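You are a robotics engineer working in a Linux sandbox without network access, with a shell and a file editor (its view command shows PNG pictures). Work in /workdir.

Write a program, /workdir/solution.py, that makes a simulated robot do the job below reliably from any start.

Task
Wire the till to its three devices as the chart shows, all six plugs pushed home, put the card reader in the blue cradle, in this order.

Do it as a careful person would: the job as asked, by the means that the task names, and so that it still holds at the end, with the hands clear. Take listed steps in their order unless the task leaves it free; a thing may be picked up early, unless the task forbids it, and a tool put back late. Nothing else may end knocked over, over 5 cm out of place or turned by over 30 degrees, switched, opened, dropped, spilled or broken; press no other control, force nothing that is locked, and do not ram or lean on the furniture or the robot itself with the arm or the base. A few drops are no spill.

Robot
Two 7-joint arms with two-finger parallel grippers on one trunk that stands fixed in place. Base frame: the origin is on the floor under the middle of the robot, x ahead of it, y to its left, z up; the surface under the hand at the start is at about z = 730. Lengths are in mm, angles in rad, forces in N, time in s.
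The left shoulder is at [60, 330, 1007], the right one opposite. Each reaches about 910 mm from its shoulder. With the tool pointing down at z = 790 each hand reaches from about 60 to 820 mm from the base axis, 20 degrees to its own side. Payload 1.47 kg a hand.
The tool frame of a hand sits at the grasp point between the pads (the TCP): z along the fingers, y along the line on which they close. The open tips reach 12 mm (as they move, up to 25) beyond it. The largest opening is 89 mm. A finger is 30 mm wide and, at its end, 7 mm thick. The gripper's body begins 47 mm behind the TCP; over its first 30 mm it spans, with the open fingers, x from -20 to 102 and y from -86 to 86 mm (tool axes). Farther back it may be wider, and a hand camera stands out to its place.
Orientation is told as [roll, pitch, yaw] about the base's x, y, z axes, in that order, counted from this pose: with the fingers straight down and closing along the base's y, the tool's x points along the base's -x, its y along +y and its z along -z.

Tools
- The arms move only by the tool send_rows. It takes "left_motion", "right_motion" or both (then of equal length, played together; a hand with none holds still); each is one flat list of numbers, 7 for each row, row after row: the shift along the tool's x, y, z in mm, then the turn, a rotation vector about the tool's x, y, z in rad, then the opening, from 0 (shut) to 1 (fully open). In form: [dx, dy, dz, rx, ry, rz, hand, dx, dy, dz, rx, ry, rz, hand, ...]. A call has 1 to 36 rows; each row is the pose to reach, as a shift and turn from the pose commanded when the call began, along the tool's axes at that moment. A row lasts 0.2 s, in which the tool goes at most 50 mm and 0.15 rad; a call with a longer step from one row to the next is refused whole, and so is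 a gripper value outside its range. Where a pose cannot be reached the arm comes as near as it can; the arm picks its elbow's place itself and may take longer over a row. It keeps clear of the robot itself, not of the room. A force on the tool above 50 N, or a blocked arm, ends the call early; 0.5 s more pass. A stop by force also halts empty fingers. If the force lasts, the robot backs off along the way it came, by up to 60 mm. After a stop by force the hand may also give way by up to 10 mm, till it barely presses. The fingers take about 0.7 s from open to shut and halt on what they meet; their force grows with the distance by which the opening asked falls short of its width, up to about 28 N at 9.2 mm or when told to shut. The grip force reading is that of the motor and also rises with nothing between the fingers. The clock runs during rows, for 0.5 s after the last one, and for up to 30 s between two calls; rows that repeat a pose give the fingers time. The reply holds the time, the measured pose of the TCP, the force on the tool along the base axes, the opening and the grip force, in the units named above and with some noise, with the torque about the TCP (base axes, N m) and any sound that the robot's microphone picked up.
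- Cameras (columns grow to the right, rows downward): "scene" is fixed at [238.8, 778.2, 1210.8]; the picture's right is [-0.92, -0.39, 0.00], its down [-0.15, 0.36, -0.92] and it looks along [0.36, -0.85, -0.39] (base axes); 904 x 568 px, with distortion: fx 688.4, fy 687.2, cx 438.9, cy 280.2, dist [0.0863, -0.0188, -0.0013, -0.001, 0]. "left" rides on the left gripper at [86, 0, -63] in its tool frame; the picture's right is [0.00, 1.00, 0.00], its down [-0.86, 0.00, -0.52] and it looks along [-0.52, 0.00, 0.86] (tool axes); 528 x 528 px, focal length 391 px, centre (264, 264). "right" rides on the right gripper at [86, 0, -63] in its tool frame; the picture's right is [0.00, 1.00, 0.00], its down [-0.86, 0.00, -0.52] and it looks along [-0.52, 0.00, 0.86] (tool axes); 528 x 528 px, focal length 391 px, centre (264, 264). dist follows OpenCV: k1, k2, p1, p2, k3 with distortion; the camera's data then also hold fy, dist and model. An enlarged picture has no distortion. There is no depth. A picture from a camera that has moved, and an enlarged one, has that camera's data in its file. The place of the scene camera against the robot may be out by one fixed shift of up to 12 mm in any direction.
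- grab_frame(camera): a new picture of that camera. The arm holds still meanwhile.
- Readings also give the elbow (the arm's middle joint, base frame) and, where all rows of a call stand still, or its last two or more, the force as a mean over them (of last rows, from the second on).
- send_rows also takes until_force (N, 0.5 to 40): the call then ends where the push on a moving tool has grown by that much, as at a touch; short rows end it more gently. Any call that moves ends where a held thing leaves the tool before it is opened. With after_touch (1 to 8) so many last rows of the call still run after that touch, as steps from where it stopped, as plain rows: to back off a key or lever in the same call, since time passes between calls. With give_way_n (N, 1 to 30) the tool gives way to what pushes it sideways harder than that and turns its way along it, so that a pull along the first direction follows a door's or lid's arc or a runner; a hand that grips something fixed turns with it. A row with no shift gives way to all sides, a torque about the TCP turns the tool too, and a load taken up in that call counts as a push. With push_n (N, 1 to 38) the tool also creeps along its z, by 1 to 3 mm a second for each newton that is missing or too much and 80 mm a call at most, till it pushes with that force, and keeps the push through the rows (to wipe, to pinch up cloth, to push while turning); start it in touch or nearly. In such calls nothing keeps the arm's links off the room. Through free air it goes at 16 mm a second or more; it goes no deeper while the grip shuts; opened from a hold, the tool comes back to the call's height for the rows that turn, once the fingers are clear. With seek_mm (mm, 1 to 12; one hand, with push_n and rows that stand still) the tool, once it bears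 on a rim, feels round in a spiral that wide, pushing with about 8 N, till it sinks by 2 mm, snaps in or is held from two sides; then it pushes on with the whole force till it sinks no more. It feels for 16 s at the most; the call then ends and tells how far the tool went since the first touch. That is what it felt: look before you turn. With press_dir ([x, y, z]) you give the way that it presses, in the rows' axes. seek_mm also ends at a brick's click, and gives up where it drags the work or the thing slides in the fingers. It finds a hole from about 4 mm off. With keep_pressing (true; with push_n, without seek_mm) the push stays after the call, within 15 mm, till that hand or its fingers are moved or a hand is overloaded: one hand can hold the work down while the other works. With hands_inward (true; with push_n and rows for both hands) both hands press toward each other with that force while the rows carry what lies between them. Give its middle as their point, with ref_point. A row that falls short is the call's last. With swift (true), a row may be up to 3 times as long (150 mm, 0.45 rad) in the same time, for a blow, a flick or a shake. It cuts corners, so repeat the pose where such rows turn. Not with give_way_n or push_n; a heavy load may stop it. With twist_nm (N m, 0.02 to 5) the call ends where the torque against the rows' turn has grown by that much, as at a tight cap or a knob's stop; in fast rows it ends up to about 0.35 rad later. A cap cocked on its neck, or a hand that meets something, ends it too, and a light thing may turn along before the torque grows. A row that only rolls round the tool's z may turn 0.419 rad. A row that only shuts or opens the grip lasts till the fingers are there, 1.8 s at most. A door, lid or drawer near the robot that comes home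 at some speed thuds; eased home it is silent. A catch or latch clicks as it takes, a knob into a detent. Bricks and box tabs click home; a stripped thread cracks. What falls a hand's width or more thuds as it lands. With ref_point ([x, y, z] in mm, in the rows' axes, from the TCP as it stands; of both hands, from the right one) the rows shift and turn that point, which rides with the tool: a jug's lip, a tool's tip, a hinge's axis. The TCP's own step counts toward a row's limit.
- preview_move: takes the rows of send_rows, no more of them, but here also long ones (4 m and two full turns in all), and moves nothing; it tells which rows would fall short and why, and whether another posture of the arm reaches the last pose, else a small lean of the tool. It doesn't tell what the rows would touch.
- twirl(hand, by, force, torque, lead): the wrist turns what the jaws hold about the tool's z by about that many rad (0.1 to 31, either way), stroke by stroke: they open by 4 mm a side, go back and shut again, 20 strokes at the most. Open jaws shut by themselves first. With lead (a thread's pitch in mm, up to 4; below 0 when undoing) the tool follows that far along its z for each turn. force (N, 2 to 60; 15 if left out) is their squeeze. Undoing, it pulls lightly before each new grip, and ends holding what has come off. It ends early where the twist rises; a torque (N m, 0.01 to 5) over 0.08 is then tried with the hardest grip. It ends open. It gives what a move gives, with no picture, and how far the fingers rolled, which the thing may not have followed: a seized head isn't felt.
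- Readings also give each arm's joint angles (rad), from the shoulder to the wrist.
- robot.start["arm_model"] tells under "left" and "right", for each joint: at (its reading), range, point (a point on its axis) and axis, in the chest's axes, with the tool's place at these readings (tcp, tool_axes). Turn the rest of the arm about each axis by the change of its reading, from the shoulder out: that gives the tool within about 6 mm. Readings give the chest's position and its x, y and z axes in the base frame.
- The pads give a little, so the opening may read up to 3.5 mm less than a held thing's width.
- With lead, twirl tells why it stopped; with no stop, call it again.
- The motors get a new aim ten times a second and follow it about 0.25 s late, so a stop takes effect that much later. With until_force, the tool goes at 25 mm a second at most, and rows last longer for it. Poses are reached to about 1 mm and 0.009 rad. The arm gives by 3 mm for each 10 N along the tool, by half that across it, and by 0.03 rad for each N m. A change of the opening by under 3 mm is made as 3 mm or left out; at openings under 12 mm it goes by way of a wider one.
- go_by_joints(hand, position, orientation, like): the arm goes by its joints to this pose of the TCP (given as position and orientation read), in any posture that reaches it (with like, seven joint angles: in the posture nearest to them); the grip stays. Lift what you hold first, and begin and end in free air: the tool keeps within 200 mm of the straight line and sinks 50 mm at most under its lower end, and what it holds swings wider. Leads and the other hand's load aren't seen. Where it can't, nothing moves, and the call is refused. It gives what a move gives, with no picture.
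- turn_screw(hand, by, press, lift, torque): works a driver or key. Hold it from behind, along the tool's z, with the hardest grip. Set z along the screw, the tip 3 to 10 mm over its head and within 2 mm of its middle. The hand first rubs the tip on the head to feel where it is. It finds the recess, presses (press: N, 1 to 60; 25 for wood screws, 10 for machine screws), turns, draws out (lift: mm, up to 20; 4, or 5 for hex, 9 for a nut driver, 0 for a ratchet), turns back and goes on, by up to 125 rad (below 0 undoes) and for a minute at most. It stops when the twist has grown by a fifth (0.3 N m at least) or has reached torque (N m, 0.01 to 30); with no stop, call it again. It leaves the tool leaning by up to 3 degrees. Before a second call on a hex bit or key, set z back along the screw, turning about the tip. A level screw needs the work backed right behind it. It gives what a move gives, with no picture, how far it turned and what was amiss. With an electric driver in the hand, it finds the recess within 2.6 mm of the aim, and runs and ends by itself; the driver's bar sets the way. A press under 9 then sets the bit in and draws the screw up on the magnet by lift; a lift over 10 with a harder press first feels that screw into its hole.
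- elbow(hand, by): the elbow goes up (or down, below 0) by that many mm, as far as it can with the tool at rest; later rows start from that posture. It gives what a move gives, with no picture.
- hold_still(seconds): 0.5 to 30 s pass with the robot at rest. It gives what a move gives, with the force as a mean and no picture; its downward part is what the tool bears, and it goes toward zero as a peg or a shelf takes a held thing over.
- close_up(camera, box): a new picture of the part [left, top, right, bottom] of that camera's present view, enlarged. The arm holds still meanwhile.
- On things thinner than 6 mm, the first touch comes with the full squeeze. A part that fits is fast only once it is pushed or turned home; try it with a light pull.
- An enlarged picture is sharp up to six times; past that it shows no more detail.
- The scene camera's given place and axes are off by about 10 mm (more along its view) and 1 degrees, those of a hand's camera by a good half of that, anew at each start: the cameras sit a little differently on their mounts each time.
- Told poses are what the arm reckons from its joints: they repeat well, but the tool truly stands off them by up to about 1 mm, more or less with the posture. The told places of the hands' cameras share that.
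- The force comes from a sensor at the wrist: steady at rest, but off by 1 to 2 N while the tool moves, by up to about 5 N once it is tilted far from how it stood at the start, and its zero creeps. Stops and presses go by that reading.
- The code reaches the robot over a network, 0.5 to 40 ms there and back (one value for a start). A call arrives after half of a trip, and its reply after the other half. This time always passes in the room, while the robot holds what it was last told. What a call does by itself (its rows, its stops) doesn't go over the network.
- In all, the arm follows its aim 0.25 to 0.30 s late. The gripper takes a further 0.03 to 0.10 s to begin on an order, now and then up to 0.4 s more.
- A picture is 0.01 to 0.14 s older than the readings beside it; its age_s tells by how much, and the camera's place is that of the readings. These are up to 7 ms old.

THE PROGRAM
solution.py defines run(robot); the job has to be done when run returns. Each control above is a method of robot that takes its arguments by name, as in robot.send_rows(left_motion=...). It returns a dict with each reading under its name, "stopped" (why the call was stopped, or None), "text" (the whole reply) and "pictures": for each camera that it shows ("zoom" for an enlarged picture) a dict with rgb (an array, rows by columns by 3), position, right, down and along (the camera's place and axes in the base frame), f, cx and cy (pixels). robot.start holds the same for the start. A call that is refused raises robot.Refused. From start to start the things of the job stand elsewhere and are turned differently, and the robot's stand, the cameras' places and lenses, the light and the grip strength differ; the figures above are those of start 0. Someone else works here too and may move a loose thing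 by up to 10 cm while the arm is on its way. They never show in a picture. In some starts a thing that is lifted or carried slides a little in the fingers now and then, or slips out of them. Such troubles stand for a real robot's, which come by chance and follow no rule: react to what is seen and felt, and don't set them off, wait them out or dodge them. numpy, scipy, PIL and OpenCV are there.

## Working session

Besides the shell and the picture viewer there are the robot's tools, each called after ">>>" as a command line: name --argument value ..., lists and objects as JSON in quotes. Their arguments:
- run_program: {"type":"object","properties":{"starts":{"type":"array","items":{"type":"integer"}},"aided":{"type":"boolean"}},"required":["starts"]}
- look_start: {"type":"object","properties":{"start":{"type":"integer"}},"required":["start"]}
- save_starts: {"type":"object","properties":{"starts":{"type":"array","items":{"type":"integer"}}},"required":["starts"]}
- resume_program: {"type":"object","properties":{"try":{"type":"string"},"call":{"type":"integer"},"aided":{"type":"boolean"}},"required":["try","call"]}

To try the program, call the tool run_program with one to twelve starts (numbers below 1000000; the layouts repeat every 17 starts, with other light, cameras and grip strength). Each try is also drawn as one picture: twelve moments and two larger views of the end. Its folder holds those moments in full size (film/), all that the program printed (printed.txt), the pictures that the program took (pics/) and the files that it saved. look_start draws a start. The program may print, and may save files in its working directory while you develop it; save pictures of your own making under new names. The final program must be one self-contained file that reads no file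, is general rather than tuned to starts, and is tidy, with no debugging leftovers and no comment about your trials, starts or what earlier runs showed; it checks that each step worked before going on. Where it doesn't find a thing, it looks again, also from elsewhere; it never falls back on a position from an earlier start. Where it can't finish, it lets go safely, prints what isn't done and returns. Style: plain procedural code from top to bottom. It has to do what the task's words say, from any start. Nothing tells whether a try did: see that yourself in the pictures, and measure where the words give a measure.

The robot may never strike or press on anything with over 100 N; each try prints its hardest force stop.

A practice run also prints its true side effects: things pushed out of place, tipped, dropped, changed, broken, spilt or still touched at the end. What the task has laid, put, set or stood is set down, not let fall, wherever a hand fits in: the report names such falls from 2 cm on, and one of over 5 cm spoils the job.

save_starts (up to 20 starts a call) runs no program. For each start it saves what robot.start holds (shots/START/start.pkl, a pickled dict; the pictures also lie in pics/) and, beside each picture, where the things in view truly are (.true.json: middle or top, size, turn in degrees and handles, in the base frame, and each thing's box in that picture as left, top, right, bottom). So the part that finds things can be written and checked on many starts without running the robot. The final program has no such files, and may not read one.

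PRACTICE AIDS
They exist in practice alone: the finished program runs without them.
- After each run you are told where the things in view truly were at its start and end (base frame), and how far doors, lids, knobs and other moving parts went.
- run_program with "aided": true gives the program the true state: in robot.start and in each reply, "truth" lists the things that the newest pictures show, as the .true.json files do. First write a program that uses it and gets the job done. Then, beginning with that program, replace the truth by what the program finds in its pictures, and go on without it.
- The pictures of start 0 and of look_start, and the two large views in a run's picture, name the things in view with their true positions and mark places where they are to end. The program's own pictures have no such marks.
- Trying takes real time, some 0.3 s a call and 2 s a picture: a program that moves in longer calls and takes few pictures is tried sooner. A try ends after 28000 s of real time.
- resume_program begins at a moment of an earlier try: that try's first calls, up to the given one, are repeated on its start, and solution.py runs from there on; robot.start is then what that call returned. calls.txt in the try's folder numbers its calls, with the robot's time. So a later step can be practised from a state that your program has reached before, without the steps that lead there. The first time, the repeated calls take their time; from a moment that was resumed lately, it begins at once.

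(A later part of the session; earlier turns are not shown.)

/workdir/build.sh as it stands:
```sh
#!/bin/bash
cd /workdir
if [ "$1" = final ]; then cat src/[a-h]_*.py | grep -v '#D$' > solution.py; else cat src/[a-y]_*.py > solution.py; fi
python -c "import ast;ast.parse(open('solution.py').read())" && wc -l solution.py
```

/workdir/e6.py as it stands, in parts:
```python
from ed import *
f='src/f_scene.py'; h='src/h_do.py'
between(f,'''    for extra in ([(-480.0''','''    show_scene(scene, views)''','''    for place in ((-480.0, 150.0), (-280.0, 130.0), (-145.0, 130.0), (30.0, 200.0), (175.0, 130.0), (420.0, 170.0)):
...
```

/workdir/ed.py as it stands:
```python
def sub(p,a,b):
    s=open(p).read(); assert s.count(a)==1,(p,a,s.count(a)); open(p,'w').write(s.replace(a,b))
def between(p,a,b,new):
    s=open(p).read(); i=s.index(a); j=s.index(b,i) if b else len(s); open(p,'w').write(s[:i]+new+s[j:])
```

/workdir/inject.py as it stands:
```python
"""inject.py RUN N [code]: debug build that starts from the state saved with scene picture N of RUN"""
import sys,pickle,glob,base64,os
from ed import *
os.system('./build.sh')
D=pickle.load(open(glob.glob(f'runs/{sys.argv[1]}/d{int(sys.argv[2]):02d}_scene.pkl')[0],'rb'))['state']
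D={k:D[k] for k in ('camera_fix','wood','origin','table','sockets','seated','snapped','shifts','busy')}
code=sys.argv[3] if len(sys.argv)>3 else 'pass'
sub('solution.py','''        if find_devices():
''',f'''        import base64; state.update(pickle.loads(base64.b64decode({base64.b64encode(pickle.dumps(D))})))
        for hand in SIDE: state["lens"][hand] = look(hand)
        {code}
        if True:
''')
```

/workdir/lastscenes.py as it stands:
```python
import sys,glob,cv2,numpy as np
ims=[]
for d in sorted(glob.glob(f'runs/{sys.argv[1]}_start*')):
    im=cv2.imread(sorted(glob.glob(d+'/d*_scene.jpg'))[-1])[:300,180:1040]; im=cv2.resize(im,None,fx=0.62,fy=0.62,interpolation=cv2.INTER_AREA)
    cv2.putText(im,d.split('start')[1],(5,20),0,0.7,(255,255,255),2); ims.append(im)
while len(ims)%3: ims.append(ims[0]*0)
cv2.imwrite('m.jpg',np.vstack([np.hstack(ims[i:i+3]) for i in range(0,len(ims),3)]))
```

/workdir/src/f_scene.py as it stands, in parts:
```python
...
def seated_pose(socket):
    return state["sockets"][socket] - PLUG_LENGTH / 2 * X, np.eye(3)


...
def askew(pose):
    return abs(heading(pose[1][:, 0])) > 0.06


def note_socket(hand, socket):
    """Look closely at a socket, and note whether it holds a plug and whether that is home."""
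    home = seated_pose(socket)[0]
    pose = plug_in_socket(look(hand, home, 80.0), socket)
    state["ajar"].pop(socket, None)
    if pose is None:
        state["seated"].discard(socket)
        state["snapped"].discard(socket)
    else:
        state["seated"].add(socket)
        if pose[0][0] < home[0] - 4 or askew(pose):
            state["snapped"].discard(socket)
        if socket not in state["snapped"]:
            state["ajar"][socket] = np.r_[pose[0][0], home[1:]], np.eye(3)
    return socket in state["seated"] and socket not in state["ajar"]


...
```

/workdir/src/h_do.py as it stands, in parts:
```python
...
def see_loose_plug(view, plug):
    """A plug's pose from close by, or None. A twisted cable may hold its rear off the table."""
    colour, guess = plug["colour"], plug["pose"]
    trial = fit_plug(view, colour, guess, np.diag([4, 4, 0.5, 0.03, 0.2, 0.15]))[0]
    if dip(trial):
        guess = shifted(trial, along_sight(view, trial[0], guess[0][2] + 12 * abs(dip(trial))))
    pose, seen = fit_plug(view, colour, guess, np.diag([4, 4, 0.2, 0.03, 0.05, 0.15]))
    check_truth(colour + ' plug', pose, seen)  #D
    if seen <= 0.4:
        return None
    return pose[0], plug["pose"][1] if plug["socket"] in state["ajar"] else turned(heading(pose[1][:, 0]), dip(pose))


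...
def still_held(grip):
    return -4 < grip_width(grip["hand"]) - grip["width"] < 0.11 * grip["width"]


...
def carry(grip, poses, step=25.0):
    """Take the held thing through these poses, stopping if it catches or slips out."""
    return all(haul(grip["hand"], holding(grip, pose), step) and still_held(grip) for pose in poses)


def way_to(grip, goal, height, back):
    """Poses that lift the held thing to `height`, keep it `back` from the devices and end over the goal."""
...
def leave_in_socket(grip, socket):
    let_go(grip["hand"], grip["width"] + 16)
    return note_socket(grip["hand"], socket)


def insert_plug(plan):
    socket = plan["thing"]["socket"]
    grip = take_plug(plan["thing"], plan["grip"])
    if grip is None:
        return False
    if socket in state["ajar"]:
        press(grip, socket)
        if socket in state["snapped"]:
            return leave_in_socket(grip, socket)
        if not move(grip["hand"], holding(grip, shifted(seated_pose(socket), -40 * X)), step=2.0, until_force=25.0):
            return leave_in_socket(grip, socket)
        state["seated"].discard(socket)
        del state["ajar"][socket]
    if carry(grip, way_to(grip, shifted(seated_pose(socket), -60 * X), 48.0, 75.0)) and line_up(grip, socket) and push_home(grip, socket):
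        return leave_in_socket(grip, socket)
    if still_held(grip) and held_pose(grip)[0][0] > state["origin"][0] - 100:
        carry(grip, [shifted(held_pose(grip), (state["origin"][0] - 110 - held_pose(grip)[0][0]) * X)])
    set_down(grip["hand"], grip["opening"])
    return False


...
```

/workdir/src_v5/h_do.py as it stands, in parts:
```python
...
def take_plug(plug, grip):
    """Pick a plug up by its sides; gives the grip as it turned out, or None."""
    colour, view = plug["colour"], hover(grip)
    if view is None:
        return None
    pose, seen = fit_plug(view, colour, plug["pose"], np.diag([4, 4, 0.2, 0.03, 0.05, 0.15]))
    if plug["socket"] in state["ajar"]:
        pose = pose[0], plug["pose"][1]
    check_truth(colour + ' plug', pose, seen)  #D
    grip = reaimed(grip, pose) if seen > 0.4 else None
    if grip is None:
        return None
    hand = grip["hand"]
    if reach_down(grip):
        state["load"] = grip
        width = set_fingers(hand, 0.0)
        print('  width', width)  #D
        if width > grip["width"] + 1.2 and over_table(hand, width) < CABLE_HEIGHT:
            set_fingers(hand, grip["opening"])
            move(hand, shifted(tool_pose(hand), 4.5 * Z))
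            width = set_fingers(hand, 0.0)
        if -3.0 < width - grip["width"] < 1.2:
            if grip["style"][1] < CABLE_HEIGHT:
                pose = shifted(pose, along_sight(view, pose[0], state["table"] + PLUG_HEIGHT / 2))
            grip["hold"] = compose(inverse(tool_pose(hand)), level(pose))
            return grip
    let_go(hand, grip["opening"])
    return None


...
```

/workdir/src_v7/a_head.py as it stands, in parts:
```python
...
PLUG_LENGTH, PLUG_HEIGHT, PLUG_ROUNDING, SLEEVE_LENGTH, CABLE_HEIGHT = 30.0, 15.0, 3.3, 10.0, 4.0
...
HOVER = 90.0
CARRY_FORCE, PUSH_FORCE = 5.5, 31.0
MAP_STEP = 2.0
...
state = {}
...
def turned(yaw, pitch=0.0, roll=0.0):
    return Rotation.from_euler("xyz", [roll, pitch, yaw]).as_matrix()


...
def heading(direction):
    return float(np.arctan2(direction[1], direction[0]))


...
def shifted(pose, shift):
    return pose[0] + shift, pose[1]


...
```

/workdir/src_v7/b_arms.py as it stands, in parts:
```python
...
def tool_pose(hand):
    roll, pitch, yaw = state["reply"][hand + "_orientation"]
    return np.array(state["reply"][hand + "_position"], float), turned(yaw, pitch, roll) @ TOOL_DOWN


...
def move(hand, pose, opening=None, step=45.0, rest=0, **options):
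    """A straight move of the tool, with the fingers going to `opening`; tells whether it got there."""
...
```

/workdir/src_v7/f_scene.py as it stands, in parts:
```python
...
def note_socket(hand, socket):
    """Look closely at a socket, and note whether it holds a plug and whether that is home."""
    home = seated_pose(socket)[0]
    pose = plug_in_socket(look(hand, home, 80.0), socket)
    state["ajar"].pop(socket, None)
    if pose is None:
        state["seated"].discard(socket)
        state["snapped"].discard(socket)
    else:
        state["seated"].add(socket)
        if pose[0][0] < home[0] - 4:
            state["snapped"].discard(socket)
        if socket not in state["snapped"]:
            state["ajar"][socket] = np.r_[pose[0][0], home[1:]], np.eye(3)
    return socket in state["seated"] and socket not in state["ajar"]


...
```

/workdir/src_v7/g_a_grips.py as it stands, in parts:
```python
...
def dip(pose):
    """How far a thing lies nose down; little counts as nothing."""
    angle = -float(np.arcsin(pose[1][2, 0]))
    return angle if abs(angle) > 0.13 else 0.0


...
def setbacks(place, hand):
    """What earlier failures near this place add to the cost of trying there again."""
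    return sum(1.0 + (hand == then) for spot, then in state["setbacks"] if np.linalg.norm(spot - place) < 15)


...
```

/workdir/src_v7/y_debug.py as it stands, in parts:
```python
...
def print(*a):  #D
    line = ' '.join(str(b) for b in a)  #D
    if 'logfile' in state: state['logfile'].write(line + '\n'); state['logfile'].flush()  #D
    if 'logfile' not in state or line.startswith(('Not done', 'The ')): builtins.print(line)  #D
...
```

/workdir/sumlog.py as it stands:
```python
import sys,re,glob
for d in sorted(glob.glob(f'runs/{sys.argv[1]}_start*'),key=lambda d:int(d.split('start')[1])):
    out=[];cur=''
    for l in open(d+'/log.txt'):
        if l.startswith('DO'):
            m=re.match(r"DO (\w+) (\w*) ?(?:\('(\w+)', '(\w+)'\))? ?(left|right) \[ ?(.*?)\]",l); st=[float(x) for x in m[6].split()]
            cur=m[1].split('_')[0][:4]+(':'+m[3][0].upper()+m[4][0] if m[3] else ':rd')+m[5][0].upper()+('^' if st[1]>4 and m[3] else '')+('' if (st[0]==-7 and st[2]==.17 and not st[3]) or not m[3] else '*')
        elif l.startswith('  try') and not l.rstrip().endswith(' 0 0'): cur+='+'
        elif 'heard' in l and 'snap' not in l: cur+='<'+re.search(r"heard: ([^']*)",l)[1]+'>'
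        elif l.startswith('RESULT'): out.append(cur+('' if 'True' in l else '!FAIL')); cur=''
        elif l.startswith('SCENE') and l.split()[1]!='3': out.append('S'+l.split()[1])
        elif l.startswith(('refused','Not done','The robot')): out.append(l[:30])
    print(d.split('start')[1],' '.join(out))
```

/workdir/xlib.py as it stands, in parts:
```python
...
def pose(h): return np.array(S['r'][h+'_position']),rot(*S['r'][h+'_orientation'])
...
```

```bash
cd /workdir && python - <<'EOF'
from ed import *
p='src/f_scene.py'
sub(p,'''        if pose[0][0] < home[0] - 4 or askew(pose):''','''        if pose[0][0] < home[0] - 4:''')
sub(p,'''        if socket not in state["snapped"]:
            state["ajar"]''','''        if socket not in state["snapped"] or (askew(pose) and setbacks(home, None) < 2):
            state["ajar"]''')
p='src/h_do.py'
sub(p,'''    return pose[0], plug["pose"][1] if plug["socket"] in state["ajar"] else turned(heading(pose[1][:, 0]), dip(pose))
''','''    if plug["socket"] in state["ajar"]:
        return pose[0] + 0.7 * PLUG_LENGTH * pose[1][1, 0] * Y, plug["pose"][1]
    return pose[0], turned(heading(pose[1][:, 0]), dip(pose))
''')
sub(p,'''def insert_plug(plan):''','''def draw_out(grip, socket):
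    """Pull a plug that will not snap home straight out again; tells whether it came."""
    hand, start = grip["hand"], tool_pose(grip["hand"])
    move(hand, shifted(start, -40 * X), step=2.0, until_force=25.0)
    if not still_held(grip) or tool_pose(hand)[0][0] > start[0][0] - 20:
        return False
    state["seated"].discard(socket)
    del state["ajar"][socket]
    state["heard"] = ""
    return True


def insert_plug(plan):''')
between(p,'''        if socket in state["snapped"]:
            return leave_in_socket(grip, socket)
        if not move(''','''    if carry(grip, way_to(grip, shifted(seated_pose(socket), -60''','''        if socket in state["snapped"] or not draw_out(grip, socket):
            return leave_in_socket(grip, socket)
''')
EOF
python inject.py 016_start99 12
python - <<'EOF'
import glob,re,numpy as np,collections
F=collections.defaultdict(list)
for f in glob.glob('/workdir/runs/01[2-6]_*/log.txt'):
    cur=None;mx=0;done=False
    for l in open(f):
        m=re.match(r"\s+try \('(\w+)', '(\w+)'\)",l)
        if m: cur=m[1];mx=0;done=False
        m=re.match(r"\s+press \[(.*?)\] \[(.*?)\] (SNAP)?",l)
        if m and cur and not done:
            if m[3]: F[cur].append(mx);done=True
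            else: mx=max(mx,-float(m[2].split()[0]))
        if l.startswith('RESULT'): cur=None
for c in F: print(c,len(F[c]),np.percentile(F[c],[0,5,50,95,100]).round(1))
EOF
```

```text
1932 solution.py
red 73 [13.6 13.7 14.8 15.5 15.6]
yellow 72 [13.1 13.4 14.9 16.7 21.3]
blue 72 [13.4 13.6 14.7 15.6 15.9]
```

>>> resume_program --try "016_start99" --call 408

```text
start 99: the program ran to its end; ended at 837 s after 264 calls; force stops 0; side effects: none; picture: runs/018_start99/film.png
truly, at the start (base frame, mm): blue lead middle [556.0, 421.0, 733.0]; blue plug middle [660.0, 504.0, 737.0], turned -94.0 degrees; blue plug middle [646.0, 324.0, 737.0], turned -94.0 degrees; yellow lead middle [614.0, 12.0, 733.0]; yellow plug middle [665.0, 153.0, 737.0], turned -67.0 degrees; yellow plug middle [751.0, -50.0, 737.0], turned -67.0 degrees; red lead middle [509.0, -44.0, 733.0]; red plug middle [582.0, 67.0, 738.0], turned -76.0 degrees; red plug middle [624.0, -108.0, 737.0], turned -76.0 degrees; card reader middle [510.0, -302.0, 744.0], turned -12.0 degrees; blue cradle top [793.0, -115.0, 760.0], turned -90.0 degrees
truly, at the end (base frame, mm): blue lead middle [599.0, 283.0, 741.0]; blue plug middle [689.0, 390.0, 754.0], turned -90.0 degrees; blue plug middle [689.0, 175.0, 754.0], turned -90.0 degrees; yellow lead middle [601.0, -112.0, 742.0]; yellow plug middle [691.0, 25.0, 754.0], turned -90.0 degrees; red lead middle [599.0, -9.0, 740.0]; red plug middle [690.0, 100.0, 754.0], turned -90.0 degrees; red plug middle [690.0, -115.0, 754.0], turned -90.0 degrees; card reader middle [791.0, -115.0, 774.0], turned 90.0 degrees; blue cradle top [793.0, -115.0, 760.0], turned -90.0 degrees; party balloon pack middle [597.0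, -490.0, 787.0], turned -88.0 degrees; party whistle pack middle [597.0, -570.0, 787.0], turned -87.0 degrees; birthday candle pack middle [597.0, -650.0, 787.0], turned -94.0 degrees
The till is wired and the card reader lies in its cradle.
```

```bash
cd /workdir && sed -i 's/CARRY_FORCE, PUSH_FORCE = 5.5, 31.0/CARRY_FORCE, PUSH_FORCE = 5.5, 26.0/' src/a_head.py && python inject.py 016_start99 12 'state["snapped"].discard(("yellow","till")); state["snapped"].discard(("red","cradle")); inspect([("red","cradle")])'
```

```text
1932 solution.py
```

>>> resume_program --try "016_start99" --call 408

```text
start 99: the program ran to its end; ended at 961 s after 382 calls; force stops 0; side effects: none; picture: runs/019_start99/film.png
truly, at the start (base frame, mm): blue lead middle [556.0, 421.0, 733.0]; blue plug middle [660.0, 504.0, 737.0], turned -94.0 degrees; blue plug middle [646.0, 324.0, 737.0], turned -94.0 degrees; yellow lead middle [614.0, 12.0, 733.0]; yellow plug middle [665.0, 153.0, 737.0], turned -67.0 degrees; yellow plug middle [751.0, -50.0, 737.0], turned -67.0 degrees; red lead middle [509.0, -44.0, 733.0]; red plug middle [582.0, 67.0, 738.0], turned -76.0 degrees; red plug middle [624.0, -108.0, 737.0], turned -76.0 degrees; card reader middle [510.0, -302.0, 744.0], turned -12.0 degrees; blue cradle top [793.0, -115.0, 760.0], turned -90.0 degrees
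truly, at the end (base frame, mm): blue lead middle [599.0, 283.0, 741.0]; blue plug middle [689.0, 390.0, 754.0], turned -90.0 degrees; blue plug middle [689.0, 175.0, 754.0], turned -90.0 degrees; yellow lead middle [601.0, -112.0, 742.0]; yellow plug middle [691.0, 25.0, 754.0], turned -89.0 degrees; red lead middle [600.0, -8.0, 740.0]; red plug middle [690.0, 100.0, 754.0], turned -90.0 degrees; red plug middle [690.0, -115.0, 754.0], turned -90.0 degrees; card reader middle [791.0, -116.0, 774.0], turned 90.0 degrees; blue cradle top [793.0, -115.0, 760.0], turned -90.0 degrees; party balloon pack middle [597.0, -490.0, 787.0], turned -88.0 degrees; party whistle pack middle [597.0, -570.0, 787.0], turned -87.0 degrees; birthday candle pack middle [597.0, -650.0, 787.0], turned -94.0 degrees; birthday candle pack middle [663.0, -570.0, 787.0], turned -87.0 degrees
The till is wired and the card reader lies in its cradle.
```

```bash
cd /workdir && python sumlog.py 019; grep -nE "^DO|RESULT|heard|in hand|try|face error" runs/019_start99/log.txt | cut -c1-170; ./build.sh
```

```text
99 inse:RcR^<pop> inse:YtL^<pop> inse:YsR inse:RtL crad:rdR
26:DO insert_plug red ('red', 'cradle') right [-7.   17.7   0.17  0.  ] [ 690. -115.  754.]  call 29
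71:   592 r send [649.5, -118.8, 779.9] [0.002, -0.173, -0.005] F[0.3, -0.2, -0.2] w15.3 j3,7 0.145,-2.602 {'until_force': 25.0}  ['heard: pop']
76:  in hand [-0.08 -0.09 -0.1 ] [ 0.003 -0.02   0.   ] 0.5
85:  try ('red', 'cradle') 0 0
121:   619 r send [679.4, -114.8, 776.0] [-0.006, -0.164, -0.002] F[-7.6, 0.8, -0.3] w14.8 j3,7 0.131,-2.635   ['heard: snap']
134:RESULT True
155:DO insert_plug yellow ('yellow', 'till') left [-7.   17.7   0.17  0.  ] [687.  25. 755.]  call 116
204:   682 l send [649.4, 28.0, 779.6] [-0.003, -0.169, 0.002] F[0.2, -0.5, -0.3] w19.2 j3,7 -0.007,-2.567 {'until_force': 25.0}  ['heard: pop']
209:  in hand [-0.77 -0.26 -1.26] [-0.002  0.024  0.006] 0.75
218:  try ('yellow', 'till') 0 0
260:   711 l send [678.3, 24.6, 775.8] [0.005, -0.15, 0.004] F[-7.7, -0.9, -0.1] w18.8 j3,7 0.023,-2.581   ['heard: snap']
275:RESULT True
295:DO insert_plug yellow ('yellow', 'scanner') right [-7.    1.2   0.17  0.  ] [637. -74. 738.]  call 204
312:  in hand [-0.18 -0.16 -0.35] [-0.001  0.012  0.005] 0.55
321:  try ('yellow', 'scanner') 0 0
363:   788 r send [678.2, -245.3, 775.5] [0.0, -0.155, -0.007] F[-8.2, 0.6, -0.8] w18.8 j3,7 0.675,-2.538   ['heard: snap']
378:RESULT True
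399:DO insert_plug red ('red', 'till') left [-7.    1.2   0.17  0.  ] [506.  59. 738.]  call 272
415:  in hand [-0.16 -0.09 -0.23] [ 0.001 -0.008  0.003] 0.5
424:  try ('red', 'till') 0 0
460:   860 l send [678.2, 100.3, 776.0] [-0.003, -0.157, -0.005] F[-7.7, -1.1, -0.5] w14.8 j3,7 0.007,-2.716   ['heard: snap']
473:RESULT True
493:DO cradle_reader   right [ 0.   11.5   0.33  1.  ] [ 510. -303.  742.]  call 335
504:  reader in hand [-0.3 -2.8 -0.6] [ 0.001  0.005 -0.002]
508:  reader in hand [-2.3 -1.2  1.1] [ 0.    -0.006  0.003]
512:  reader in hand [ 8.   0.6 -2.2] [ 0.002  0.018 -0.008]
525:RESULT True
1932 solution.py
```

>>> run_program --starts '[88,95,115,116,117,86,87,90,91,93,94,97]'

```text
start 88: the program ran to its end; ended at 954 s after 726 calls; force stops 0; side effects: none; picture: runs/020_start88/film.png
truly, at the start (base frame, mm): blue lead middle [576.0, 265.0, 733.0]; blue plug middle [654.0, 372.0, 737.0], turned -79.0 degrees; blue plug middle [688.0, 195.0, 737.0], turned -79.0 degrees; yellow lead middle [536.0, -3.0, 733.0]; yellow plug middle [615.0, 124.0, 737.0], turned -79.0 degrees; yellow plug middle [656.0, -92.0, 737.0], turned -79.0 degrees; red lead middle [614.0, -173.0, 733.0]; red plug middle [754.0, -144.0, 737.0], turned -125.0 degrees; red plug middle [650.0, -291.0, 737.0], turned -125.0 degrees; card reader middle [654.0, -432.0, 744.0], turned 90.0 degrees; blue cradle top [793.0, -215.0, 760.0], turned -90.0 degrees
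truly, at the end (base frame, mm): blue lead middle [599.0, 183.0, 740.0]; blue plug middle [689.0, 290.0, 754.0], turned -90.0 degrees; blue plug middle [689.0, 75.0, 754.0], turned -90.0 degrees; yellow plug middle [691.0, -345.0, 754.0], turned -90.0 degrees; red lead middle [599.0, -119.0, 740.0]; red plug middle [690.0, 0.0, 754.0], turned -90.0 degrees; tomato price ticket middle [529.0, 625.0, 757.0], turned -90.0 degrees; party balloon pack middle [597.0, -590.0, 787.0], turned -88.0 degrees; breadcrumb price ticket middle [529.0, 700.0, 757.0], turned -90.0 degrees; ticket holder middle [530.0, 700.0, 738.0], turned -90.0 degrees; party whistle pack middle [597.0, -670.0, 787.0], turned -87.0 degrees
The till is wired and the card reader lies in its cradle.

start 95: the program ran to its end; ended at 807 s after 622 calls; force stops 0; side effects: none; picture: runs/020_start95/film.png
truly, at the start (base frame, mm): blue lead middle [443.0, 329.0, 733.0]; blue plug middle [526.0, 433.0, 737.0], turned -81.0 degrees; blue plug middle [553.0, 255.0, 737.0], turned -81.0 degrees; yellow lead middle [433.0, 34.0, 733.0]; yellow plug middle [489.0, 173.0, 737.0], turned -69.0 degrees; yellow plug middle [567.0, -33.0, 737.0], turned -69.0 degrees; red lead middle [552.0, -213.0, 733.0]; red plug middle [580.0, -88.0, 737.0], turned -53.0 degrees; red plug middle [689.0, -231.0, 737.0], turned -53.0 degrees; card reader middle [599.0, -381.0, 744.0], turned 144.0 degrees; blue cradle top [743.0, -165.0, 760.0], turned -90.0 degrees; party balloon pack middle [547.0, -540.0, 787.0], turned -88.0 degrees
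truly, at the end (base frame, mm): blue lead middle [549.0, 232.0, 740.0]; blue plug middle [639.0, 340.0, 754.0], turned -90.0 degrees; blue plug middle [639.0, 125.0, 754.0], turned -91.0 degrees; yellow lead middle [551.0, -159.0, 742.0]; yellow plug middle [641.0, -295.0, 754.0], turned -90.0 degrees; red lead middle [548.0, -51.0, 740.0]; red plug middle [640.0, 50.0, 754.0], turned -90.0 degrees; red plug middle [640.0, -165.0, 754.0], turned -90.0 degrees; party balloon pack middle [547.0, -540.0, 787.0], turned -88.0 degrees; party whistle pack middle [547.0, -620.0, 787.0], turned -87.0 degrees; birthday candle pack middle [547.0, -700.0, 787.0], turned -94.0 degrees; party whistle pack middle [613.0, -540.0, 787.0], turned -88.0 degrees; birthday candle pack middle [613.0, -620.0, 787.0], turned -87.0 degrees; card tray middle [580.0, -620.0, 741.0], turned -90.0 degrees; party balloon pack middle [613.0, -700.0, 787.0], turned -94.0 degrees
The till is wired and the card reader lies in its cradle.

start 115: the program ran to its end; ended at 876 s after 675 calls; force stops 0; side effects: none; picture: runs/020_start115/film.png
truly, at the start (base frame, mm): blue lead middle [500.0, 355.0, 733.0]; blue plug middle [622.0, 408.0, 737.0], turned -109.0 degrees; blue plug middle [562.0, 238.0, 737.0], turned -109.0 degrees; yellow lead middle [611.0, 60.0, 733.0]; yellow plug middle [646.0, 202.0, 737.0], turned -62.0 degrees; yellow plug middle [749.0, 8.0, 737.0], turned -62.0 degrees; red lead middle [521.0, -92.0, 733.0]; red plug middle [577.0, 28.0, 737.0], turned -68.0 degrees; red plug middle [645.0, -139.0, 737.0], turned -68.0 degrees; card reader middle [610.0, -276.0, 744.0], turned 50.0 degrees; blue cradle top [793.0, -65.0, 760.0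], turned -90.0 degrees
truly, at the end (base frame, mm): blue lead middle [599.0, 333.0, 741.0]; blue plug middle [689.0, 440.0, 754.0], turned -90.0 degrees; blue plug middle [689.0, 225.0, 754.0], turned -90.0 degrees; yellow lead middle [606.0, -57.0, 744.0]; red lead middle [600.0, 41.0, 740.0]; red plug middle [690.0, 150.0, 754.0], turned -91.0 degrees; party whistle pack middle [597.0, -520.0, 787.0], turned -87.0 degrees; party balloon pack middle [597.0, -440.0, 787.0], turned -88.0 degrees; birthday candle pack middle [597.0, -600.0, 787.0], turned -94.0 degrees; birthday candle pack middle [663.0, -520.0, 787.0], turned -87.0 degrees
The till is wired and the card reader lies in its cradle.

start 116: the program ran to its end; ended at 820 s after 633 calls; force stops 0; side effects: none; picture: runs/020_start116/film.png
truly, at the start (base frame, mm): blue lead middle [556.0, 421.0, 733.0]; blue plug middle [660.0, 504.0, 737.0], turned -94.0 degrees; blue plug middle [646.0, 324.0, 737.0], turned -94.0 degrees; yellow lead middle [614.0, 12.0, 733.0]; yellow plug middle [665.0, 153.0, 737.0], turned -67.0 degrees; yellow plug middle [751.0, -50.0, 737.0], turned -67.0 degrees; red lead middle [509.0, -44.0, 733.0]; red plug middle [582.0, 67.0, 738.0], turned -76.0 degrees; red plug middle [624.0, -108.0, 737.0], turned -76.0 degrees; card reader middle [510.0, -302.0, 744.0], turned -12.0 degrees; blue cradle top [793.0, -115.0, 760.0], turned -90.0 degrees
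truly, at the end (base frame, mm): blue lead middle [599.0, 283.0, 739.0]; blue plug middle [689.0, 390.0, 753.0], turned -90.0 degrees; blue plug middle [689.0, 175.0, 754.0], turned -90.0 degrees; yellow lead middle [601.0, -110.0, 742.0]; yellow plug middle [691.0, 25.0, 754.0], turned -90.0 degrees; yellow plug middle [691.0, -245.0, 754.0], turned -90.0 degrees; red lead middle [599.0, -8.0, 740.0]; red plug middle [690.0, 100.0, 753.0], turned -90.0 degrees; red plug middle [690.0, -115.0, 754.0], turned -90.0 degrees; card reader middle [791.0, -115.0, 774.0], turned 90.0 degrees; blue cradle top [793.0, -115.0, 760.0], turned -90.0 degrees; party balloon pack middle [597.0, -490.0, 787.0], turned -88.0 degrees; party whistle pack middle [597.0, -570.0, 787.0], turned -87.0 degrees; birthday candle pack middle [597.0, -650.0, 787.0], turned -94.0 degrees; party whistle pack middle [663.0, -490.0, 787.0], turned -88.0 degrees; birthday candle pack middle [663.0, -570.0, 787.0], turned -87.0 degrees
The till is wired and the card reader lies in its cradle.

start 117: the program ran to its end; ended at 819 s after 622 calls; force stops 0; side effects: none; picture: runs/020_start117/film.png
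truly, at the start (base frame, mm): blue lead middle [622.0, 312.0, 733.0]; blue plug middle [642.0, 442.0, 737.0], turned -51.0 degrees; blue plug middle [754.0, 302.0, 737.0], turned -52.0 degrees; yellow lead middle [549.0, 248.0, 734.0]; yellow plug middle [689.0, 277.0, 738.0], turned -131.0 degrees; yellow plug middle [567.0, 94.0, 737.0], turned -126.0 degrees; red lead middle [520.0, -128.0, 733.0]; red plug middle [619.0, -39.0, 737.0], turned -91.0 degrees; red plug middle [615.0, -219.0, 737.0], turned -91.0 degrees; card reader middle [576.0, -293.0, 744.0], turned -111.0 degrees; blue cradle top [793.0, -115.0, 760.0], turned -90.0 degrees
truly, at the end (base frame, mm): blue lead middle [599.0, 283.0, 741.0]; blue plug middle [689.0, 390.0, 754.0], turned -90.0 degrees; blue plug middle [689.0, 175.0, 754.0], turned -90.0 degrees; yellow lead middle [601.0, -110.0, 742.0]; yellow plug middle [691.0, 25.0, 754.0], turned -90.0 degrees; yellow plug middle [691.0, -245.0, 754.0], turned -90.0 degrees; red lead middle [600.0, -8.0, 740.0]; red plug middle [690.0, 100.0, 754.0], turned -90.0 degrees; red plug middle [690.0, -115.0, 754.0], turned -90.0 degrees; card reader middle [793.0, -115.0, 774.0], turned -90.0 degrees; blue cradle top [793.0, -115.0, 760.0], turned -90.0 degrees; party balloon pack middle [597.0, -490.0, 787.0], turned -88.0 degrees; party whistle pack middle [597.0, -570.0, 787.0], turned -87.0 degrees; birthday candle pack middle [597.0, -650.0, 787.0], turned -94.0 degrees; party whistle pack middle [663.0, -490.0, 787.0], turned -88.0 degrees; birthday candle pack middle [663.0, -570.0, 787.0], turned -87.0 degrees
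The till is wired and the card reader lies in its cradle.

start 86: the program ran to its end; ended at 1630 s after 1179 calls; force stops 0; side effects: none; picture: runs/020_start86/film.png
truly, at the start (base frame, mm): blue lead middle [409.0, 279.0, 733.0]; blue plug middle [538.0, 309.0, 737.0], turned -120.0 degrees; blue plug middle [448.0, 153.0, 737.0], turned -120.0 degrees; yellow lead middle [546.0, 57.0, 733.0]; yellow plug middle [676.0, 131.0, 737.0], turned -108.0 degrees; yellow plug middle [609.0, -79.0, 737.0], turned -108.0 degrees; red lead middle [509.0, -243.0, 733.0]; red plug middle [618.0, -168.0, 737.0], turned -98.0 degrees; red plug middle [592.0, -346.0, 737.0], turned -98.0 degrees; card reader middle [585.0, -506.0, 744.0], turned 123.0 degrees; blue cradle top [743.0, -265.0, 760.0], turned -90.0 degrees; party balloon pack middle [547.0, -640.0, 787.0], turned -88.0 degrees
truly, at the end (base frame, mm): blue lead middle [548.0, 126.0, 741.0]; blue plug middle [639.0, 240.0, 754.0], turned -90.0 degrees; blue plug middle [639.0, 25.0, 754.0], turned -90.0 degrees; yellow lead middle [552.0, -259.0, 742.0]; yellow plug middle [641.0, -125.0, 754.0], turned -90.0 degrees; yellow plug middle [641.0, -395.0, 754.0], turned -90.0 degrees; red lead middle [549.0, -158.0, 740.0]; red plug middle [640.0, -50.0, 754.0], turned -90.0 degrees; red plug middle [640.0, -265.0, 754.0], turned -90.0 degrees; card reader middle [741.0, -264.0, 774.0], turned -90.0 degrees; blue cradle top [743.0, -265.0, 760.0], turned -90.0 degrees; party balloon pack middle [547.0, -640.0, 787.0], turned -88.0 degrees; party whistle pack middle [547.0, -720.0, 787.0], turned -87.0 degrees; party whistle pack middle [613.0, -640.0, 787.0], turned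 -88.0 degrees
The till is wired and the card reader lies in its cradle.

start 87: the program ran to its end; ended at 770 s after 594 calls; force stops 0; side effects: none; picture: runs/020_start87/film.png
truly, at the start (base frame, mm): blue lead middle [573.0, 341.0, 733.0]; blue plug middle [680.0, 419.0, 737.0], turned -97.0 degrees; blue plug middle [658.0, 240.0, 737.0], turned -97.0 degrees; yellow lead middle [449.0, -22.0, 733.0]; yellow plug middle [506.0, 116.0, 737.0], turned -70.0 degrees; yellow plug middle [583.0, -90.0, 737.0], turned -68.0 degrees; red lead middle [483.0, -87.0, 734.0]; red plug middle [569.0, 11.0, 737.0], turned -85.0 degrees; red plug middle [590.0, -167.0, 737.0], turned -85.0 degrees; card reader middle [579.0, -381.0, 744.0], turned -175.0 degrees; blue cradle top [743.0, -165.0, 760.0], turned -90.0 degrees
truly, at the end (base frame, mm): blue lead middle [549.0, 233.0, 740.0]; blue plug middle [639.0, 340.0, 754.0], turned -90.0 degrees; blue plug middle [639.0, 125.0, 754.0], turned -90.0 degrees; yellow lead middle [551.0, -160.0, 742.0]; yellow plug middle [641.0, -25.0, 754.0], turned -90.0 degrees; yellow plug middle [641.0, -295.0, 754.0], turned -90.0 degrees; red lead middle [550.0, -57.0, 741.0]; red plug middle [640.0, 50.0, 754.0], turned -90.0 degrees; red plug middle [640.0, -165.0, 754.0], turned -90.0 degrees; card reader middle [743.0, -165.0, 774.0], turned -90.0 degrees; blue cradle top [743.0, -165.0, 760.0], turned -90.0 degrees; party balloon pack middle [547.0, -540.0, 787.0], turned -88.0 degrees; tomato price ticket middle [479.0, 675.0, 757.0], turned -90.0 degrees; party whistle pack middle [547.0, -620.0, 787.0], turned -87.0 degrees; birthday candle pack middle [547.0, -700.0, 787.0],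 turned -94.0 degrees; party whistle pack middle [613.0, -540.0, 787.0], turned -88.0 degrees
The till is wired and the card reader lies in its cradle.

start 90: the program ran to its end; ended at 748 s after 592 calls; force stops 0; side effects: none; picture: runs/020_start90/film.png
truly, at the start (base frame, mm): blue lead middle [488.0, 331.0, 733.0]; blue plug middle [538.0, 454.0, 737.0], turned -65.0 degrees; blue plug middle [613.0, 290.0, 737.0], turned -65.0 degrees; yellow lead middle [466.0, -38.0, 734.0]; yellow plug middle [584.0, 55.0, 737.0], turned -99.0 degrees; yellow plug middle [550.0, -162.0, 738.0], turned -99.0 degrees; red lead middle [508.0, -152.0, 733.0]; red plug middle [624.0, -88.0, 737.0], turned -104.0 degrees; red plug middle [580.0, -263.0, 737.0], turned -104.0 degrees; card reader middle [530.0, -371.0, 744.0], turned -179.0 degrees; blue cradle top [743.0, -165.0, 760.0], turned -90.0 degrees; party balloon pack middle [547.0, -540.0, 787.0], turned -88.0 degrees
truly, at the end (base frame, mm): blue lead middle [549.0, 233.0, 740.0]; blue plug middle [639.0, 340.0, 754.0], turned -90.0 degrees; blue plug middle [639.0, 125.0, 754.0], turned -90.0 degrees; yellow lead middle [552.0, -160.0, 740.0]; yellow plug middle [641.0, -25.0, 754.0], turned -90.0 degrees; yellow plug middle [641.0, -295.0, 754.0], turned -90.0 degrees; red lead middle [549.0, -58.0, 740.0]; red plug middle [640.0, 50.0, 754.0], turned -90.0 degrees; red plug middle [640.0, -165.0, 754.0], turned -90.0 degrees; card reader middle [741.0, -166.0, 774.0], turned -89.0 degrees; blue cradle top [743.0, -165.0, 760.0], turned -90.0 degrees; party balloon pack middle [547.0, -540.0, 787.0], turned -88.0 degrees; tomato price ticket middle [479.0, 675.0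, 757.0], turned -90.0 degrees; party whistle pack middle [547.0, -620.0, 787.0], turned -87.0 degrees; birthday candle pack middle [547.0, -700.0, 787.0], turned -94.0 degrees; party whistle pack middle [613.0, -540.0, 787.0], turned -88.0 degrees
The till is wired and the card reader lies in its cradle.

start 91: the program ran to its end; ended at 746 s after 558 calls; force stops 0; side effects: none; picture: runs/020_start91/film.png
truly, at the start (base frame, mm): blue lead middle [452.0, 562.0, 733.0]; blue plug middle [580.0, 595.0, 737.0], turned -118.0 degrees; blue plug middle [494.0, 437.0, 737.0], turned -118.0 degrees; yellow lead middle [386.0, 138.0, 730.0]; yellow plug middle [440.0, 278.0, 737.0], turned -69.0 degrees; yellow plug middle [520.0, 73.0, 737.0], turned -69.0 degrees; red lead middle [528.0, -6.0, 734.0]; red plug middle [633.0, 87.0, 737.0], turned -94.0 degrees; red plug middle [621.0, -93.0, 737.0], turned -94.0 degrees; card reader middle [594.0, -213.0, 744.0], turned 76.0 degrees; blue cradle top [743.0, 35.0, 760.0], turned -90.0 degrees; party balloon pack middle [547.0, -340.0, 787.0], turned -88.0 degrees
truly, at the end (base frame, mm): blue lead middle [549.0, 433.0, 741.0]; blue plug middle [639.0, 540.0, 754.0], turned -90.0 degrees; blue plug middle [639.0, 325.0, 754.0], turned -90.0 degrees; yellow lead middle [551.0, 40.0, 743.0]; yellow plug middle [641.0, 175.0, 754.0], turned -90.0 degrees; yellow plug middle [641.0, -95.0, 754.0], turned -90.0 degrees; red lead middle [548.0, 135.0, 742.0]; red plug middle [640.0, 250.0, 754.0], turned -90.0 degrees; red plug middle [640.0, 35.0, 754.0], turned -90.0 degrees; card reader middle [739.0, 34.0, 774.0], turned 90.0 degrees; blue cradle top [743.0, 35.0, 760.0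], turned -90.0 degrees; birthday candle pack middle [547.0, -500.0, 787.0], turned -94.0 degrees; party whistle pack middle [547.0, -420.0, 787.0], turned -87.0 degrees; party balloon pack middle [613.0, -500.0, 787.0], turned -94.0 degrees; card tray middle [580.0, -420.0, 741.0], turned -90.0 degrees
The till is wired and the card reader lies in its cradle.

start 93: the program ran to its end; ended at 1154 s after 859 calls; force stops 0; side effects: none; picture: runs/020_start93/film.png
truly, at the start (base frame, mm): blue lead middle [438.0, 355.0, 733.0]; blue plug middle [537.0, 268.0, 737.0], turned -88.0 degrees; yellow lead middle [445.0, 15.0, 733.0]; yellow plug middle [567.0, 104.0, 737.0], turned -101.0 degrees; yellow plug middle [524.0, -112.0, 737.0], turned -101.0 degrees; red lead middle [444.0, -118.0, 734.0]; red plug middle [502.0, -1.0, 737.0], turned -71.0 degrees; red plug middle [567.0, -170.0, 737.0], turned -69.0 degrees; card reader middle [545.0, -368.0, 744.0], turned 55.0 degrees; blue cradle top [743.0, -165.0, 760.0], turned -90.0 degrees
truly, at the end (base frame, mm): blue lead middle [549.0, 233.0, 741.0]; blue plug middle [639.0, 340.0, 754.0], turned -90.0 degrees; blue plug middle [639.0, 125.0, 754.0], turned -90.0 degrees; yellow lead middle [551.0, -159.0, 740.0]; yellow plug middle [641.0, -25.0, 754.0], turned -90.0 degrees; yellow plug middle [641.0, -295.0, 754.0], turned -90.0 degrees; red lead middle [554.0, -50.0, 740.0]; red plug middle [640.0, 50.0, 754.0], turned -90.0 degrees; red plug middle [639.0, -165.0, 755.0], turned -90.0 degrees; card reader middle [743.0, -165.0, 774.0], turned -91.0 degrees; blue cradle top [743.0, -165.0, 760.0], turned -90.0 degrees; party balloon pack middle [547.0, -540.0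, 787.0], turned -88.0 degrees; tomato price ticket middle [479.0, 675.0, 757.0], turned -90.0 degrees; party whistle pack middle [547.0, -620.0, 787.0], turned -87.0 degrees; birthday candle pack middle [547.0, -700.0, 787.0], turned -94.0 degrees; party whistle pack middle [613.0, -540.0, 787.0], turned -88.0 degrees
The till is wired and the card reader lies in its cradle.

start 94: the program ran to its end; ended at 839 s after 651 calls; force stops 0; side effects: none; picture: runs/020_start94/film.png
truly, at the start (base frame, mm): blue lead middle [535.0, 360.0, 733.0]; blue plug middle [589.0, 481.0, 737.0], turned -67.0 degrees; blue plug middle [660.0, 316.0, 737.0], turned -67.0 degrees; yellow lead middle [439.0, 51.0, 733.0]; yellow plug middle [537.0, 165.0, 737.0], turned -87.0 degrees; yellow plug middle [545.0, -55.0, 737.0], turned -87.0 degrees; red lead middle [407.0, -46.0, 734.0]; red plug middle [505.0, 37.0, 737.0], turned -97.0 degrees; red plug middle [502.0, -145.0, 737.0], turned -94.0 degrees; card reader middle [482.0, -304.0, 744.0], turned 94.0 degrees; blue cradle top [743.0, -65.0, 760.0], turned -90.0 degrees; party balloon pack middle [547.0, -440.0, 787.0], turned -88.0 degrees; party whistle pack middle [613.0, -440.0, 787.0], turned -88.0 degrees
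truly, at the end (base frame, mm): blue lead middle [549.0, 333.0, 740.0]; blue plug middle [639.0, 440.0, 754.0], turned -90.0 degrees; blue plug middle [639.0, 225.0, 754.0], turned -90.0 degrees; yellow lead middle [552.0, -60.0, 740.0]; yellow plug middle [641.0, 75.0, 754.0], turned -90.0 degrees; yellow plug middle [641.0, -195.0, 754.0], turned -90.0 degrees; red lead middle [549.0, 42.0, 741.0]; red plug middle [640.0, 150.0, 754.0], turned -90.0 degrees; red plug middle [640.0, -65.0, 754.0], turned -90.0 degrees; card reader middle [744.0, -65.0, 774.0], turned -90.0 degrees; blue cradle top [743.0, -65.0, 760.0], turned -90.0 degrees; party whistle pack middle [547.0, -520.0, 787.0], turned -87.0 degrees; party balloon pack middle [547.0, -440.0, 787.0], turned -88.0 degrees; birthday candle pack middle [547.0, -600.0, 787.0], turned -94.0 degrees; birthday candle pack middle [613.0, -520.0, 787.0], turned -87.0 degrees; card tray middle [580.0, -520.0, 741.0], turned -90.0 degrees
The till is wired and the card reader lies in its cradle.

start 97: the program ran to its end; ended at 713 s after 589 calls; force stops 0; side effects: none; picture: runs/020_start97/film.png
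truly, at the start (base frame, mm): blue lead middle [538.0, 393.0, 733.0]; blue plug middle [641.0, 476.0, 737.0], turned -94.0 degrees; blue plug middle [627.0, 296.0, 737.0], turned -94.0 degrees; yellow lead middle [414.0, 37.0, 733.0]; yellow plug middle [537.0, 123.0, 737.0], turned -102.0 degrees; yellow plug middle [490.0, -92.0, 737.0], turned -102.0 degrees; red lead middle [495.0, -154.0, 733.0]; red plug middle [586.0, -63.0, 737.0], turned -86.0 degrees; red plug middle [598.0, -242.0, 737.0], turned -86.0 degrees; card reader middle [502.0, -353.0, 744.0], turned 61.0 degrees; blue cradle top [743.0, -115.0, 760.0], turned -90.0 degrees
truly, at the end (base frame, mm): blue lead middle [549.0, 283.0, 740.0]; blue plug middle [639.0, 390.0, 754.0], turned -90.0 degrees; blue plug middle [639.0, 175.0, 754.0], turned -90.0 degrees; yellow lead middle [551.0, -110.0, 741.0]; yellow plug middle [641.0, 25.0, 754.0], turned -90.0 degrees; yellow plug middle [642.0, -245.0, 754.0], turned -90.0 degrees; red lead middle [550.0, -4.0, 740.0]; red plug middle [640.0, 100.0, 754.0], turned -90.0 degrees; red plug middle [640.0, -115.0, 754.0], turned -90.0 degrees; card reader middle [742.0, -115.0, 774.0], turned 90.0 degrees; blue cradle top [743.0, -115.0, 760.0], turned -90.0 degrees; party balloon pack middle [547.0, -490.0, 787.0], turned -88.0 degrees; party whistle pack middle [547.0, -570.0, 787.0], turned -87.0 degrees; birthday candle pack middle [547.0, -650.0, 787.0], turned -94.0 degrees; party whistle pack middle [613.0, -490.0, 787.0], turned -88.0 degrees; birthday candle pack middle [613.0, -570.0, 787.0], turned -87.0 degrees
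The till is wired and the card reader lies in its cradle.
```

```bash
cd /workdir && python sumlog.py 020 && python lastscenes.py 020 && ls runs | tail -15
```

```text
86 inse:BtR shif:BpL shif:BpL shif:BpL shif:BpL shif:BpL shif:BpL shif:BpL shif:BpL shif:BpL inse:RcR pull:YtL* shif:YtR inse:BpL shif:YtR^*<pop>!FAIL inse:BtR^ inse:RcR^ pull:YtL* shif:YsL inse:RtR pull:YtL* inse:BpL inse:YtL inse:YsR crad:rdR
87 shif:rdR shif:RcL pull:BpL* inse:BpL inse:BtL inse:YsR inse:RcR inse:RtL inse:YtL crad:rdR
88 inse:BpL shif:BtL shif:YtR pull:RtL* pull:RtL* inse:RcR pull:RtL* shif:YsL inse:RtL shif:YsR inse:YtR inse:YsR inse:BtR crad:rdR
90 shif:rdR shif:YsL inse:YtL inse:RcR shif:BtL inse:RtR inse:YsR inse:BpL inse:BtL crad:rdR
91 inse:BtL inse:BpL shif:YsL^* shif:RtR inse:RcR inse:RtL inse:YtL inse:YsR crad:rdL
93 shif:rdR shif:YsL shif:YtR shif:YsL inse:RtL inse:BpL inse:BtL pull:YsR* inse:YtL pull:YsR* pull:YsL* shif:YsR^* inse:YsR shif:RcR shif:RcR inse:RcR crad:rdR!FAIL crad:rdR
94 inse:YtL shif:RtR shif:RcR inse:YsR inse:RcL inse:RtL inse:BtL*!FAIL inse:BpL inse:BtL*!FAIL pull:BtL* inse:BtL crad:rdR
95 shif:rdR shif:YsL inse:BtL shif:BpL pull:RcR* inse:RtL inse:RcR inse:YtL inse:YsR inse:BpL crad:rdR
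97 inse:BtL shif:YsR^* shif:YtR inse:BpL inse:RcR shif:YsL inse:RtR inse:YtL inse:YsR crad:rdR
115 shif:rdR!FAIL shif:RtL inse:RcR shif:YtL inse:BpL inse:BtL pull:YsR*!FAIL pull:YsL* inse:YsR inse:YtL inse:RtL crad:rdR!FAIL crad:rdR
116 inse:BpL pull:YsR* shif:RtL inse:YtL inse:BtL shif:RtR shif:YsL* inse:RcR inse:RtL inse:YsR crad:rdR
117 shif:rdR!FAIL shif:rdR inse:RtL shif:YtL shif:YsR inse:RcR inse:YtL inse:YsR inse:BtL* inse:BpL crad:rdR
017_start99
018_start99
019_start99
020_start115
020_start116
020_start117
020_start86
020_start87
020_start88
020_start90
020_start91
020_start93
020_start94
020_start95
020_start97
```

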